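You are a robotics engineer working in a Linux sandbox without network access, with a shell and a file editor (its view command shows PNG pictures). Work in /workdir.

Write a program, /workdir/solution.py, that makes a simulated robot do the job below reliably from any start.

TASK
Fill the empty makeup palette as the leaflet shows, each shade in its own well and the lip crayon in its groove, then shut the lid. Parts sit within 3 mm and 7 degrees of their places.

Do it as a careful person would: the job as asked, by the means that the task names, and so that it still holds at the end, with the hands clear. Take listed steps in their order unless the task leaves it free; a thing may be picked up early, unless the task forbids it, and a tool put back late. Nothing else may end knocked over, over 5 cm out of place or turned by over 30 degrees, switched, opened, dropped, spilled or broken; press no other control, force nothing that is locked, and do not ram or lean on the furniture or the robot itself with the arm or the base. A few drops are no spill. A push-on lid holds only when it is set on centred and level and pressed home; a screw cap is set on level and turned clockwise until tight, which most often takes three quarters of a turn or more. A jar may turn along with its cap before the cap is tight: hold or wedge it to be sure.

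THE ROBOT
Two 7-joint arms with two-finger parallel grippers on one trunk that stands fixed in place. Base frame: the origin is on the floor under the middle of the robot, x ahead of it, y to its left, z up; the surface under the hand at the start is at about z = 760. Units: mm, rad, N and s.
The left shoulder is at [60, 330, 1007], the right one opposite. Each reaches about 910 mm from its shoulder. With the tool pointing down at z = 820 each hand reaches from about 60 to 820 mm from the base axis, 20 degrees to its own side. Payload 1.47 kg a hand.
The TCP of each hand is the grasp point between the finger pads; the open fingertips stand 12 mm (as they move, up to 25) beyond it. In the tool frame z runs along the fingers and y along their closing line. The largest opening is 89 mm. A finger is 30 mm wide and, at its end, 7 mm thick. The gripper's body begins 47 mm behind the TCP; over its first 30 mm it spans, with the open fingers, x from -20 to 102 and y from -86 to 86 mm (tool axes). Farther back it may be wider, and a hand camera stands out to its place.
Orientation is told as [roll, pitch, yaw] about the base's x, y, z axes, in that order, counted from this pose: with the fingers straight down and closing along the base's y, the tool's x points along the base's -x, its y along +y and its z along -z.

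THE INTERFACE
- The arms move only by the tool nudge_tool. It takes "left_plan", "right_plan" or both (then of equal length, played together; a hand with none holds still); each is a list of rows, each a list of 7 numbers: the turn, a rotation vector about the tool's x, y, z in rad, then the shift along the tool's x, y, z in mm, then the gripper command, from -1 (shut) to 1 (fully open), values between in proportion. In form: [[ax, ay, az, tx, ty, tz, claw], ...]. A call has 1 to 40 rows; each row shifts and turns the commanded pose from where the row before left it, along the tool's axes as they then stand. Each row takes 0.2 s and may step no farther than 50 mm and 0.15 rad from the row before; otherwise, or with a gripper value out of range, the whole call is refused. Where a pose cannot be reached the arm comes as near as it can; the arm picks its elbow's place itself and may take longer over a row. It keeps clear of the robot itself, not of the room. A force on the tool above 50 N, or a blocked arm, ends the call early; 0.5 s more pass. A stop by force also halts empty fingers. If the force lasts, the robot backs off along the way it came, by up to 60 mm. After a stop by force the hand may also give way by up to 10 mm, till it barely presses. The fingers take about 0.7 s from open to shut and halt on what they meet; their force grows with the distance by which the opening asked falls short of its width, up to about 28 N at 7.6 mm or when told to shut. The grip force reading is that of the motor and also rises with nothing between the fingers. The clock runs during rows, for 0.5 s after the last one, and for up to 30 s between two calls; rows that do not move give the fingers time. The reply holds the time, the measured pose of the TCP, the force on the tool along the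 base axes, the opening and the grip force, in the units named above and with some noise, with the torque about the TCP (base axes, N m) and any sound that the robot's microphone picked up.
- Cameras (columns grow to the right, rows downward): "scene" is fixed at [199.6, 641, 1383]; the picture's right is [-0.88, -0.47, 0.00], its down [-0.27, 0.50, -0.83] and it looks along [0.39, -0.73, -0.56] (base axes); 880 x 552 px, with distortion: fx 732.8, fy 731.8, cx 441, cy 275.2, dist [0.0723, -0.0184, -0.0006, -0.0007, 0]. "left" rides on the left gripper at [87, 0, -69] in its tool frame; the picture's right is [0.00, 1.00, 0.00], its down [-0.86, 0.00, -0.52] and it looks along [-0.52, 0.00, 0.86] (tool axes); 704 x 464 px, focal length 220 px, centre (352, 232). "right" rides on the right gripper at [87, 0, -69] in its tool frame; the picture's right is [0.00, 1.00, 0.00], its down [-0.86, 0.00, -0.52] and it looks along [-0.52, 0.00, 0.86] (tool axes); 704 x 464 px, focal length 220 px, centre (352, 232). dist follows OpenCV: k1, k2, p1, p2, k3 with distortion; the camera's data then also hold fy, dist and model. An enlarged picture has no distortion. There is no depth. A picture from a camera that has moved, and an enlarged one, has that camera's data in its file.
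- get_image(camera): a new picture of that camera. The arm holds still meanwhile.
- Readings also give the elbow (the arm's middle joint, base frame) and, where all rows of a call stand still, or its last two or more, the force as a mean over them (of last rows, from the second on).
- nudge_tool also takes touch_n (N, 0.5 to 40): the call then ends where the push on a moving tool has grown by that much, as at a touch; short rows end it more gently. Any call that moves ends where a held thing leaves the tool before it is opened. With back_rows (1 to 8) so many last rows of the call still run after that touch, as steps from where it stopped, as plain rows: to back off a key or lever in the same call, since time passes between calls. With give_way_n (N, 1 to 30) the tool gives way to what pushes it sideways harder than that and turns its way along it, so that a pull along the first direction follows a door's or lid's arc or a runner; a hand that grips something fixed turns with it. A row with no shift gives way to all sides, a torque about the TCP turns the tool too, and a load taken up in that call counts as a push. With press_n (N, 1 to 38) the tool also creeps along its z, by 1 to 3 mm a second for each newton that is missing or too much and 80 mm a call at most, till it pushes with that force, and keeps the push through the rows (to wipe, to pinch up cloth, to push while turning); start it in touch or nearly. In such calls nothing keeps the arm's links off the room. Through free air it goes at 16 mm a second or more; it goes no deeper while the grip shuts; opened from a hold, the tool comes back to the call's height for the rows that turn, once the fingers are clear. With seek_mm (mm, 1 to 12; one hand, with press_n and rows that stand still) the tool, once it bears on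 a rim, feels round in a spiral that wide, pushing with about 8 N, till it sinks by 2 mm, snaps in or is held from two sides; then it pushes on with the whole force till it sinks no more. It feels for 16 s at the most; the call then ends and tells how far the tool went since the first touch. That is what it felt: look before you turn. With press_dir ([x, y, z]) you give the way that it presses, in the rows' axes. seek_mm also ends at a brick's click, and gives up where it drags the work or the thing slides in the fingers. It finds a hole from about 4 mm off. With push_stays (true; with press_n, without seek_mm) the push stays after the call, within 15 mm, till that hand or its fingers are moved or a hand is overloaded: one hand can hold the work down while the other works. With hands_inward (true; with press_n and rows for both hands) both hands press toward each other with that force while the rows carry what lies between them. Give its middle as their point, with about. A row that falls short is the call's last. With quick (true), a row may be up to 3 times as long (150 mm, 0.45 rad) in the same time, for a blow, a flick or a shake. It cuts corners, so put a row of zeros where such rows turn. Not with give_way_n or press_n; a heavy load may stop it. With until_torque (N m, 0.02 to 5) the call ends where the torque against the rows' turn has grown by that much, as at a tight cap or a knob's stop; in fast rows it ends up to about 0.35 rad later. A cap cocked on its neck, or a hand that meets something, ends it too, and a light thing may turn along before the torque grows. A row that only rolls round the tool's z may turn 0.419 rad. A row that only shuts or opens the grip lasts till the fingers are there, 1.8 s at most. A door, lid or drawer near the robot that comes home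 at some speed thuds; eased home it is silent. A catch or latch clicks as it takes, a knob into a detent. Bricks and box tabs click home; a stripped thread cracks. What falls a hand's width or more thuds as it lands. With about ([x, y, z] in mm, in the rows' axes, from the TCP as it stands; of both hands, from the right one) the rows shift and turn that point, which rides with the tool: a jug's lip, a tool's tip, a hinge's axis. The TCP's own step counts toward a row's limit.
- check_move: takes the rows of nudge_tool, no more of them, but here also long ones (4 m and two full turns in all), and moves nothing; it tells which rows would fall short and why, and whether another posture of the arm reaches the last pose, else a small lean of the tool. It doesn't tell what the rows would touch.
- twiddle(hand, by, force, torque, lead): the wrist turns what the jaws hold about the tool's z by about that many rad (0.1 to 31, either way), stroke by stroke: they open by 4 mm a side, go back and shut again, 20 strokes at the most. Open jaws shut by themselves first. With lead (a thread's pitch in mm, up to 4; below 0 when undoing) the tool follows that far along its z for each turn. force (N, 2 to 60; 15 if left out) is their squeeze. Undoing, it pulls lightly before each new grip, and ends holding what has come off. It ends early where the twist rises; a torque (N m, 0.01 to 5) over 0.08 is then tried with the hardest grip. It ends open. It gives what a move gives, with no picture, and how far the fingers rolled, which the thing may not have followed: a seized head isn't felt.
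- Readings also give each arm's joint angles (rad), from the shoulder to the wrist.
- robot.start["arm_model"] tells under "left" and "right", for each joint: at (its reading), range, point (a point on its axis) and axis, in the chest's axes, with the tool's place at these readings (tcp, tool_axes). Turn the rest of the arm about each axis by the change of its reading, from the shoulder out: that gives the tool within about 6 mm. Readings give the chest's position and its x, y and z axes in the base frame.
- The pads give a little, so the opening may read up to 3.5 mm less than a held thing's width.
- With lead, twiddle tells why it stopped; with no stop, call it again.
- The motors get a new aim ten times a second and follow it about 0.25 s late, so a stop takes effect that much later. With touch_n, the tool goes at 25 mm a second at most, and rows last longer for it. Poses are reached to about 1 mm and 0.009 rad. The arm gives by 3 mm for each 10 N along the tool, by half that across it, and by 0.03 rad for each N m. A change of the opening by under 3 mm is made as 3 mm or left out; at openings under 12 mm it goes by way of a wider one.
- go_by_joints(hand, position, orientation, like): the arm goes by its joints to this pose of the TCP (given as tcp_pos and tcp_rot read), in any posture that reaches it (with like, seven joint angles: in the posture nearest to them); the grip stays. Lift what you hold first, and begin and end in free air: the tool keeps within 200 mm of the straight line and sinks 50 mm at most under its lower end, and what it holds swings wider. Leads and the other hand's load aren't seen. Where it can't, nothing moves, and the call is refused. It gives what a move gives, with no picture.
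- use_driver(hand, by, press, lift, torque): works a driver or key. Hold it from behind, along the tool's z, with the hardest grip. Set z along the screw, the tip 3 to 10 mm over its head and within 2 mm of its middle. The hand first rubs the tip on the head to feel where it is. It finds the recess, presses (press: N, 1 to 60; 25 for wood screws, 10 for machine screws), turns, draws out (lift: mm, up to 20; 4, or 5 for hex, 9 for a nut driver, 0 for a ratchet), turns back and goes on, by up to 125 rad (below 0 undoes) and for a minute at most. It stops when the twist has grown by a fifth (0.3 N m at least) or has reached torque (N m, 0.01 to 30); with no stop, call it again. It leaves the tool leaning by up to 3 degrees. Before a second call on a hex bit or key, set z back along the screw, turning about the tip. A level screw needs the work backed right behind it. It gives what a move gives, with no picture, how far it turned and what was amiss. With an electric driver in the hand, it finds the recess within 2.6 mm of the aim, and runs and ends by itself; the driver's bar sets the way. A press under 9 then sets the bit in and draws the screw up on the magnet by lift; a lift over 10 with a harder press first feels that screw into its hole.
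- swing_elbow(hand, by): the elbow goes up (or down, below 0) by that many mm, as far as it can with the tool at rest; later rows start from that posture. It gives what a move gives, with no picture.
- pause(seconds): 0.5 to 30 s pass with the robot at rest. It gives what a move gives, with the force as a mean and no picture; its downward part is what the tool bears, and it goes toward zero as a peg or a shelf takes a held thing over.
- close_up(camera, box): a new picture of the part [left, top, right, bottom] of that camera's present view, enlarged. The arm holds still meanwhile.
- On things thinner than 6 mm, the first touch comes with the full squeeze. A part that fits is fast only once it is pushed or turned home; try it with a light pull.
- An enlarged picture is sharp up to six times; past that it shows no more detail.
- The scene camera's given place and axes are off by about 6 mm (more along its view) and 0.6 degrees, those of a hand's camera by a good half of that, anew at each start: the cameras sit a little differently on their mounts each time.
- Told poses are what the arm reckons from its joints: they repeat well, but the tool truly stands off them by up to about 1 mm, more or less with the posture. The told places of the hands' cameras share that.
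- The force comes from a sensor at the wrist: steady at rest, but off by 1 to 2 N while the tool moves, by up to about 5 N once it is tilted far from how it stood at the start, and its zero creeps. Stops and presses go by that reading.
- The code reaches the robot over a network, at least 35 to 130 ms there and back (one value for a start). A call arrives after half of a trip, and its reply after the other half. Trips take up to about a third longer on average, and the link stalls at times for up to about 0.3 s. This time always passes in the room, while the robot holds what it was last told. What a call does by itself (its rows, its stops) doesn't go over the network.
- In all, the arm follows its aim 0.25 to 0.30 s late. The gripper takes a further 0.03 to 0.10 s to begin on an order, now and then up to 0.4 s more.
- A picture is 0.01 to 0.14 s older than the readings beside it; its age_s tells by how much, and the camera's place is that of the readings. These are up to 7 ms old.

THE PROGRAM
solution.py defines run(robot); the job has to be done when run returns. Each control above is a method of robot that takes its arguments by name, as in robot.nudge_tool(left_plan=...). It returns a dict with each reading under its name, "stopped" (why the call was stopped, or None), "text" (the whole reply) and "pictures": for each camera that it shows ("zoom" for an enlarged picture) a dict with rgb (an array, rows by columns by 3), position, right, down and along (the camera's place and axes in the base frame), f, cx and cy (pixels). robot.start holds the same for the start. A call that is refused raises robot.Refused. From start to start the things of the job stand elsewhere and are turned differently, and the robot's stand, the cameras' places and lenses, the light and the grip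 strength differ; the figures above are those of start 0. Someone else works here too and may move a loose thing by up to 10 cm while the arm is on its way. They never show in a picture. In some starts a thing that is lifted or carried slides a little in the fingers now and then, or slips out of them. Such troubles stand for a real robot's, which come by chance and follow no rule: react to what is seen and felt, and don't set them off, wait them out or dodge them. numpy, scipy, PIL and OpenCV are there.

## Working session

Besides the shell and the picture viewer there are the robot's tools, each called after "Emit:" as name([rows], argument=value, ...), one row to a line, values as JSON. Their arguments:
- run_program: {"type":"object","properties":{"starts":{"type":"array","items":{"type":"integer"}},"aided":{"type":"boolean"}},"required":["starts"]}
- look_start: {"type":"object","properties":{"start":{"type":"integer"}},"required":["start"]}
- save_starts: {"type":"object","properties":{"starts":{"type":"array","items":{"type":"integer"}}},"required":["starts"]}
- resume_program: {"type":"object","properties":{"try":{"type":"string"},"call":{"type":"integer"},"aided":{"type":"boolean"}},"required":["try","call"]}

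Start 0 reads:
time: 0.0
left_tcp_pos: [341.5, 191.0, 1109.2]
left_tcp_rot: [-0.002, 0.0, -0.002]
left_force: [0.0, 0.0, 0.0]
left_moment: [0.0, 0.0, 0.0]
left_gripper_width: 89.0
left_finger_force: 0.1
left_joint angles: [1.061, -0.611, -0.407, 2.124, -0.229, 1.588, -2.426]
left_elbow: [16.1, 451.8, 1275.0]
right_tcp_pos: [431.1, -168.6, 1048.7]
right_tcp_rot: [-0.001, -0.002, -0.002]
right_force: [0.0, 0.0, 0.0]
right_moment: [0.0, 0.0, 0.0]
right_gripper_width: 89.0
right_finger_force: 0.1
right_joint angles: [1.48, -0.438, -0.88, 2.056, -0.34, 1.386, -2.426]
right_elbow: [92.0, -427.9, 1285.8]
chest position: [-0.0, -0.1, 1007.0]
chest axes: [[1.0, -0.0002, 0.0], [0.0002, 1.0, 0.0], [0.0, 0.0, 1.0]]
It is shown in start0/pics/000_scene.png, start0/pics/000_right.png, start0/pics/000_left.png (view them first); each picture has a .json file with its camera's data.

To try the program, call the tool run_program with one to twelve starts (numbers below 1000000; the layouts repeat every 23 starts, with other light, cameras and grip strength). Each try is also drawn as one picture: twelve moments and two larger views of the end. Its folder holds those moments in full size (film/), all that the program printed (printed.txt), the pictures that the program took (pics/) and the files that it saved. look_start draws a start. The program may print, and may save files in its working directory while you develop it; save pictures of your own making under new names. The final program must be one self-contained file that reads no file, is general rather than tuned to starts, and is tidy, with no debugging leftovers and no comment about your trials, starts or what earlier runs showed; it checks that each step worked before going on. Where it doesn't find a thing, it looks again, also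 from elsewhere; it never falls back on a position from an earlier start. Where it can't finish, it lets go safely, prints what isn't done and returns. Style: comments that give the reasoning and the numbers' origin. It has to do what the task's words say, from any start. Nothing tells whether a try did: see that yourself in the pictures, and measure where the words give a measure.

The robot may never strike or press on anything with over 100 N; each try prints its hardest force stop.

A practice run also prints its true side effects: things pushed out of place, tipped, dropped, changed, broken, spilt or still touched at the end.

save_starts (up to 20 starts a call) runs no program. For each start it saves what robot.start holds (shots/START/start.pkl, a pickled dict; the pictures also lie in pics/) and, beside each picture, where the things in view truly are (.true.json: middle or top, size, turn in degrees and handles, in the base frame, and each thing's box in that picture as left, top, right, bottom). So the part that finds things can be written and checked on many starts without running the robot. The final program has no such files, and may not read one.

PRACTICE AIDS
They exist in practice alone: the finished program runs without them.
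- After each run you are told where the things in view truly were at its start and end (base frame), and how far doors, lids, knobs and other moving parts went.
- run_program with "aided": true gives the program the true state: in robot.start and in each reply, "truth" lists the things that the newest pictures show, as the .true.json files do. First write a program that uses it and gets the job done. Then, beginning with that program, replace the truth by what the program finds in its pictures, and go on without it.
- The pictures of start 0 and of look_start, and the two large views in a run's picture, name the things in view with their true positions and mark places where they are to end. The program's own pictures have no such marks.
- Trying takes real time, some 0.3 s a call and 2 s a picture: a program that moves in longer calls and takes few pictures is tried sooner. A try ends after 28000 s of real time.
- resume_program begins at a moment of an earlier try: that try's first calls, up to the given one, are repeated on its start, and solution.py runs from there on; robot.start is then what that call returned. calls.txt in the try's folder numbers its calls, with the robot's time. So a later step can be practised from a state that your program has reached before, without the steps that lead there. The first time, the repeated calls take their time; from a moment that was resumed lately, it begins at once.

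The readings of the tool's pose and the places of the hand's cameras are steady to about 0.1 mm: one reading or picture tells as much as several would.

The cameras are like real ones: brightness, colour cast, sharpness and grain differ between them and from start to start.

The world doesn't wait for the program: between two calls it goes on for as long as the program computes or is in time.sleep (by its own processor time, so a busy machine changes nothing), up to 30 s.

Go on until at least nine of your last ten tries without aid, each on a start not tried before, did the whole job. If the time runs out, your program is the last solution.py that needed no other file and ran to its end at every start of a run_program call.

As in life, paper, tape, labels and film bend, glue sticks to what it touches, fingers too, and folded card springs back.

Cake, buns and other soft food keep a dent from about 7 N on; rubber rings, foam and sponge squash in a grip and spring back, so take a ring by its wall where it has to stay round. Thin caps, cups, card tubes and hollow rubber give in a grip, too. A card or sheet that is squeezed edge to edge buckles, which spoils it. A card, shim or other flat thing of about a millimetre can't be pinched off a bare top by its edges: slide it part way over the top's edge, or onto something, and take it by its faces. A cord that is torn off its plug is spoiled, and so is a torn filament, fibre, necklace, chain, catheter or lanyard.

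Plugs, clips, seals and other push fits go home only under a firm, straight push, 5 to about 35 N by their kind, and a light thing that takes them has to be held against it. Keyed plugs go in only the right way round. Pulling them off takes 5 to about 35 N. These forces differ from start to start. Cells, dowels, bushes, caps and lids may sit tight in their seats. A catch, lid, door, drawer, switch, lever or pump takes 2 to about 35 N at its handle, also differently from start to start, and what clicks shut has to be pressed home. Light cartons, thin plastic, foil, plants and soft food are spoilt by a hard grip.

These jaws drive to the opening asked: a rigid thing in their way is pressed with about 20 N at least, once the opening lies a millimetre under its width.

```bash
cd /workdir; ls -laR . | head -50; for f in start0/pics/*.json; do echo $f; cat $f; echo; done; nproc; python3 -c "import cv2,numpy,scipy;print(cv2.__version__,numpy.__version__,scipy.__version__)"
```

```text
.:
total 16
drwxr-xr-x  4 agent agent 4096 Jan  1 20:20 .
drwxr-xr-x 22 root  root  4096 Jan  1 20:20 ..
drwxr-xr-x  2 agent agent 4096 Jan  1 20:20 pics
drwxr-xr-x  3 agent agent 4096 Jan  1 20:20 start0

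./pics:
total 8
drwxr-xr-x 2 agent agent 4096 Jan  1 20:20 .
drwxr-xr-x 4 agent agent 4096 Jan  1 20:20 ..

./start0:
total 12
drwxr-xr-x 3 agent agent 4096 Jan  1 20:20 .
drwxr-xr-x 4 agent agent 4096 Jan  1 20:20 ..
drwxr-xr-x 2 agent agent 4096 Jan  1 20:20 pics

./start0/pics:
total 1708
drwxr-xr-x 2 agent agent   4096 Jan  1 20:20 .
drwxr-xr-x 3 agent agent   4096 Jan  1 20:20 ..
-rw-r--r-- 1 agent agent    193 Jan  1  1970 000_left.json
-rw-r--r-- 1 agent agent 404864 Jan  1  1970 000_left.png
-rw-r--r-- 1 agent agent    194 Jan  1  1970 000_right.json
-rw-r--r-- 1 agent agent 527316 Jan  1  1970 000_right.png
-rw-r--r-- 1 agent agent    276 Jan  1  1970 000_scene.json
-rw-r--r-- 1 agent agent 790954 Jan  1  1970 000_scene.png
start0/pics/000_left.json
{"position": [254.7, 190.4, 1177.8], "right": [0.0012, 1.0, -0.002], "down": [0.8557, -0.0001, 0.5174], "along": [0.5174, -0.0024, -0.8557], "f": 220.3, "cx": 352.0, "cy": 232.0, "age_s": 0.04}
start0/pics/000_right.json
{"position": [345.2, -168.2, 1116.9], "right": [0.0008, 1.0, -0.0019], "down": [0.8549, 0.0003, 0.5189], "along": [0.5189, -0.002, -0.8549], "f": 220.3, "cx": 352.0, "cy": 232.0, "age_s": 0.032}
start0/pics/000_scene.json
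{"position": [199.6, 641.0, 1383.0], "right": [-0.8829, -0.4696, 0.0], "down": [-0.265, 0.4982, -0.8256], "along": [0.3877, -0.7289, -0.5643], "f": 732.8, "cx": 441.0, "cy": 275.2, "fy": 731.8, "dist": [0.0723, -0.0184, -0.0006, -0.0007, 0], "model": "radial", "age_s": 0.032}
2
4.12.0 2.3.5 1.16.1
```

View /workdir/start0/pics/000_scene.png

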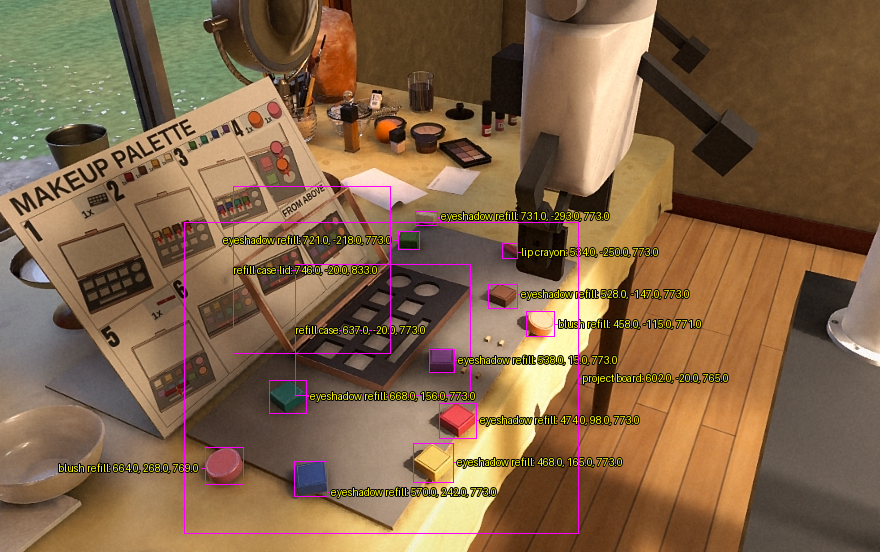

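View /workdir/start0/pics/000_right.png

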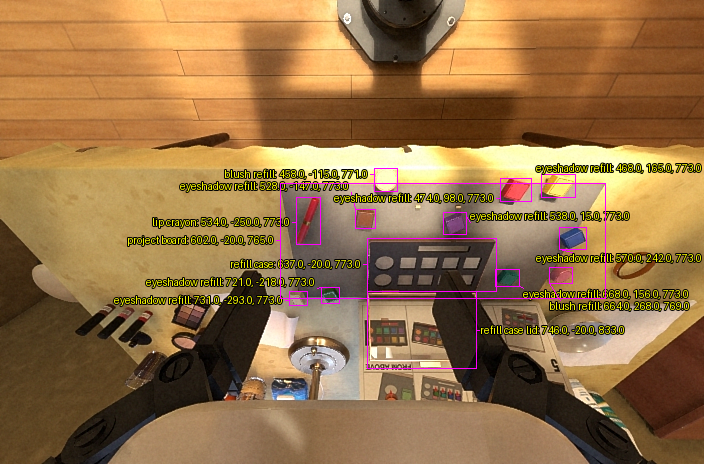

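View /workdir/start0/pics/000_left.png

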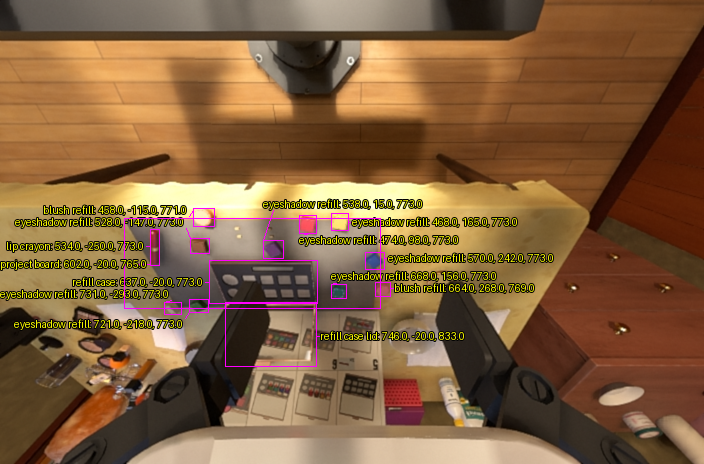

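Emit:
save_starts(starts=[0,1,2,3,4,5,6,7,8,9,10,11])

```text
shots/0: start.pkl, pics/000_scene.true.json, pics/000_right.true.json, pics/000_left.true.json
shots/1: start.pkl, pics/000_scene.true.json, pics/000_right.true.json, pics/000_left.true.json
shots/2: start.pkl, pics/000_scene.true.json, pics/000_right.true.json, pics/000_left.true.json
shots/3: start.pkl, pics/000_scene.true.json, pics/000_right.true.json, pics/000_left.true.json
shots/4: start.pkl, pics/000_scene.true.json, pics/000_right.true.json, pics/000_left.true.json
shots/5: start.pkl, pics/000_scene.true.json, pics/000_right.true.json, pics/000_left.true.json
shots/6: start.pkl, pics/000_scene.true.json, pics/000_right.true.json, pics/000_left.true.json
shots/7: start.pkl, pics/000_scene.true.json, pics/000_right.true.json, pics/000_left.true.json
shots/8: start.pkl, pics/000_scene.true.json, pics/000_right.true.json, pics/000_left.true.json
shots/9: start.pkl, pics/000_scene.true.json, pics/000_right.true.json, pics/000_left.true.json
shots/10: start.pkl, pics/000_scene.true.json, pics/000_right.true.json, pics/000_left.true.json
shots/11: start.pkl, pics/000_scene.true.json, pics/000_right.true.json, pics/000_left.true.json
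```

```bash
cd /workdir; ls -R shots/0; cat shots/0/pics/000_right.true.json; python3 -c "
import pickle
s=pickle.load(open('shots/0/start.pkl','rb'))
for k,v in s.items():
    if k=='pictures':
        for c,p in v.items(): print(c,{a:(b if a!='rgb' else b.shape) for a,b in p.items()})
    else: print(k,repr(v))
"
```

```text
shots/0:
pics
start.pkl

shots/0/pics:
000_left.json
000_left.png
000_left.true.json
000_right.json
000_right.png
000_right.true.json
000_scene.json
000_scene.png
000_scene.true.json
{"time_s": 0.0, "things": [{"name": "refill case", "centre": [637.0, -20.0, 773.0], "size": [232.0, 128.0, 14.0], "yaw": -90.0, "tilt": 0, "foot_top_z": [766.0, 780.0], "box": [367, 238, 496, 291]}, {"name": "eyeshadow refill", "centre": [731.0, -293.0, 773.0], "size": [30.0, 30.0, 14.0], "yaw": -73.0, "tilt": 20, "foot_top_z": [759.0, 786.0], "box": [289, 291, 307, 305]}, {"name": "eyeshadow refill", "centre": [468.0, 165.0, 773.0], "size": [30.0, 30.0, 14.0], "yaw": 78.0, "tilt": 0, "foot_top_z": [766.0, 780.0], "box": [541, 174, 575, 197]}, {"name": "eyeshadow refill", "centre": [528.0, -147.0, 773.0], "size": [30.0, 30.0, 14.0], "yaw": 82.0, "tilt": 0, "foot_top_z": [766.0, 780.0], "box": [355, 209, 375, 228]}, {"name": "eyeshadow refill", "centre": [474.0, 98.0, 773.0], "size": [30.0, 30.0, 14.0], "yaw": 76.0, "tilt": 0, "foot_top_z": [766.0, 780.0], "box": [500, 178, 531, 201]}, {"name": "eyeshadow refill", "centre": [538.0, 15.0, 773.0], "size": [30.0, 30.0, 14.0], "yaw": -64.0, "tilt": 0, "foot_top_z": [766.0, 780.0], "box": [443, 212, 466, 234]}, {"name": "eyeshadow refill", "centre": [570.0, 242.0, 773.0], "size": [30.0, 30.0, 14.0], "yaw": 41.0, "tilt": 0, "foot_top_z": [766.0, 780.0], "box": [559, 227, 586, 249]}, {"name": "eyeshadow refill", "centre": [668.0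, 156.0, 773.0], "size": [30.0, 30.0, 14.0], "yaw": -16.0, "tilt": 0, "foot_top_z": [766.0, 780.0], "box": [495, 269, 519, 286]}, {"name": "eyeshadow refill", "centre": [721.0, -218.0, 773.0], "size": [30.0, 30.0, 14.0], "yaw": -157.0, "tilt": 0, "foot_top_z": [766.0, 780.0], "box": [321, 287, 339, 303]}, {"name": "blush refill", "centre": [664.0, 268.0, 769.0], "size": [36.0, 36.0, 14.0], "yaw": -123.0, "tilt": 9, "foot_top_z": [759.0, 780.0], "box": [549, 267, 572, 283]}, {"name": "blush refill", "centre": [458.0, -115.0, 771.0], "size": [36.0, 36.0, 14.0], "yaw": -6.0, "tilt": 14, "foot_top_z": [759.0, 783.0], "box": [374, 168, 397, 191]}, {"name": "lip crayon", "centre": [534.0, -250.0, 773.0], "size": [95.0, 14.0, 14.0], "yaw": -24.0, "tilt": 0, "foot_top_z": [766.0, 780.0], "box": [296, 197, 320, 244]}, {"name": "project board", "centre": [602.0, -20.0, 765.0], "size": [540.0, 270.0, 11.0], "yaw": -90.0, "tilt": 0, "foot_top_z": [760.0, 771.0], "box": [280, 183, 605, 298]}, {"name": "refill case lid", "centre": [746.0, -20.0, 833.0], "handles": [[781.0, -20.0, 892.0]], "moves": "turns", "axis": [0.0, 1.0, 0.0], "pivot": [703.0, -20.0, 780.0], "now": 120.0, "shut_open": [0.0, 120.0], "box": [367, 291, 476, 368]}]}stopped None
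text 'time: 0.0\nleft_tcp_pos: [341.5, 191.0, 1109.2]\nleft_tcp_rot: [-0.002, 0.0, -0.002]\nleft_force: [0.0, 0.0, 0.0]\nleft_moment: [0.0, 0.0, 0.0]\nleft_gripper_width: 89.0\nleft_finger_force: 0.1\nleft_joint angles: [1.061, -0.611, -0.407, 2.124, -0.229, 1.588, -2.426]\nleft_elbow: [16.1, 451.8, 1275.0]\nright_tcp_pos: [431.1, -168.6, 1048.7]\nright_tcp_rot: [-0.001, -0.002, -0.002]\nright_force: [0.0, 0.0, 0.0]\nright_moment: [0.0, 0.0, 0.0]\nright_gripper_width: 89.0\nright_finger_force: 0.1\nright_joint angles: [1.48, -0.438, -0.88, 2.056, -0.34, 1.386, -2.426]\nright_elbow: [92.0, -427.9, 1285.8]\nchest position: [-0.0, -0.1, 1007.0]\nchest axes: [[1.0, -0.0002, 0.0], [0.0002, 1.0, 0.0], [0.0, 0.0, 1.0]]'
time 0.0
left_tcp_pos [341.5, 191.0, 1109.2]
left_tcp_rot [-0.002, 0.0, -0.002]
left_force [0.0, 0.0, 0.0]
left_moment [0.0, 0.0, 0.0]
left_gripper_width 89.0
left_finger_force 0.1
left_joint angles [1.061, -0.611, -0.407, 2.124, -0.229, 1.588, -2.426]
left_elbow [16.1, 451.8, 1275.0]
right_tcp_pos [431.1, -168.6, 1048.7]
right_tcp_rot [-0.001, -0.002, -0.002]
right_force [0.0, 0.0, 0.0]
right_moment [0.0, 0.0, 0.0]
right_gripper_width 89.0
right_finger_force 0.1
right_joint angles [1.48, -0.438, -0.88, 2.056, -0.34, 1.386, -2.426]
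right_elbow [92.0, -427.9, 1285.8]
chest position [-0.0, -0.1, 1007.0]
chest axes [[1.0, -0.0002, 0.0], [0.0002, 1.0, 0.0], [0.0, 0.0, 1.0]]
scene {'position': array([ 199.6,  641. , 1383. ]), 'right': array([-0.8829, -0.4696,  0.    ]), 'down': array([-0.265 ,  0.4982, -0.8256]), 'along': array([ 0.3877, -0.7289, -0.5643]), 'f': 732.8, 'cx': 441.0, 'cy': 275.2, 'fy': 731.8, 'dist': array([ 0.0723, -0.0184, -0.0006, -0.0007,  0.    ]), 'model': 'radial', 'age_s': 0.032, 'rgb': (552, 880, 3)}
right {'position': array([ 345.2, -168.2, 1116.9]), 'right': array([ 8.0e-04,  1.0e+00, -1.9e-03]), 'down': array([8.549e-01, 3.000e-04, 5.189e-01]), 'along': array([ 0.5189, -0.002 , -0.8549]), 'f': 220.3, 'cx': 352.0, 'cy': 232.0, 'age_s': 0.032, 'rgb': (464, 704, 3)}
left {'position': array([ 254.7,  190.4, 1177.8]), 'right': array([ 0.0012,  1.    , -0.002 ]), 'down': array([ 8.557e-01, -1.000e-04,  5.174e-01]), 'along': array([ 0.5174, -0.0024, -0.8557]), 'f': 220.3, 'cx': 352.0, 'cy': 232.0, 'age_s': 0.04, 'rgb': (464, 704, 3)}
arm_model {'left': {'at': [1.06133, -0.60999, -0.40753, 2.12337, -0.22811, 1.5879, -2.42601], 'range': [[-3.05433, 3.05433], [-2.02458, 2.05949], [-3.05433, 3.05433], [-0.05236, 3.15905], [-3.05433, 3.05433], [-1.65806, 3.10669], [-3.05433, 3.05433]], 'point': [[60.0, 330.0, 0.0], [60.0, 330.0, 0.0], [-21.9, 476.6, 240.1], [15.6, 452.2, 267.8], [284.2, 241.3, 349.2], [284.2, 241.3, 349.2], [341.4, 191.2, 252.2]], 'axis': [[0.0, 0.0, -1.0], [0.873, 0.4877, 0.0], [0.2794, -0.5002, -0.8196], [0.6431, 0.7313, -0.2271], [-0.7535, 0.6572, -0.0175], [0.6573, 0.7536, -0.001], [0.0004, 0.001, 1.0]], 'slides': [False, False, False, False, False, False, False], 'tcp': [341.4, 191.1, 102.5], 'tool_axes': [[-1.0, 0.0016, 0.0004], [0.0016, 1.0, -0.001], [-0.0004, -0.001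, -1.0]]}, 'right': {'at': [1.47969, -0.43878, -0.88017, 2.05635, -0.34121, 1.38632, -2.42671], 'range': [[-3.05433, 3.05433], [-2.02458, 2.05949], [-3.05433, 3.05433], [-0.05236, 3.15905], [-3.05433, 3.05433], [-1.65806, 3.10669], [-3.05433, 3.05433]], 'point': [[60.0, -330.0, 0.0], [60.0, -330.0, 0.0], [48.7, -454.0, 265.2], [91.7, -427.5, 279.5], [373.3, -217.9, 288.5], [373.3, -217.9, 288.5], [430.9, -168.3, 191.6]], 'axis': [[0.0, 0.0, 1.0], [-0.9959, 0.091, 0.0], [-0.0387, -0.423, 0.9053], [-0.5709, 0.7529, 0.3275], [0.7434, 0.6433, -0.1832], [-0.6546, 0.756, -0.0015], [0.0012, -0.001, -1.0]], 'slides': [False, False, False, False, False, False, False], 'tcp': [431.1, -168.4, 41.8], 'tool_axes': [[-1.0, 0.0012, -0.0012], [0.0012, 1.0, -0.001], [0.0012, -0.001, -1.0]]}}
```

Emit:
save_starts(starts=[12,13,14,15,16,17,18,19,20,21,22])

```text
shots/12: start.pkl, pics/000_scene.true.json, pics/000_right.true.json, pics/000_left.true.json
shots/13: start.pkl, pics/000_scene.true.json, pics/000_right.true.json, pics/000_left.true.json
shots/14: start.pkl, pics/000_scene.true.json, pics/000_right.true.json, pics/000_left.true.json
shots/15: start.pkl, pics/000_scene.true.json, pics/000_right.true.json, pics/000_left.true.json
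shots/16: start.pkl, pics/000_scene.true.json, pics/000_right.true.json, pics/000_left.true.json
shots/17: start.pkl, pics/000_scene.true.json, pics/000_right.true.json, pics/000_left.true.json
shots/18: start.pkl, pics/000_scene.true.json, pics/000_right.true.json, pics/000_left.true.json
shots/19: start.pkl, pics/000_scene.true.json, pics/000_right.true.json, pics/000_left.true.json
shots/20: start.pkl, pics/000_scene.true.json, pics/000_right.true.json, pics/000_left.true.json
shots/21: start.pkl, pics/000_scene.true.json, pics/000_right.true.json, pics/000_left.true.json
shots/22: start.pkl, pics/000_scene.true.json, pics/000_right.true.json, pics/000_left.true.json
```

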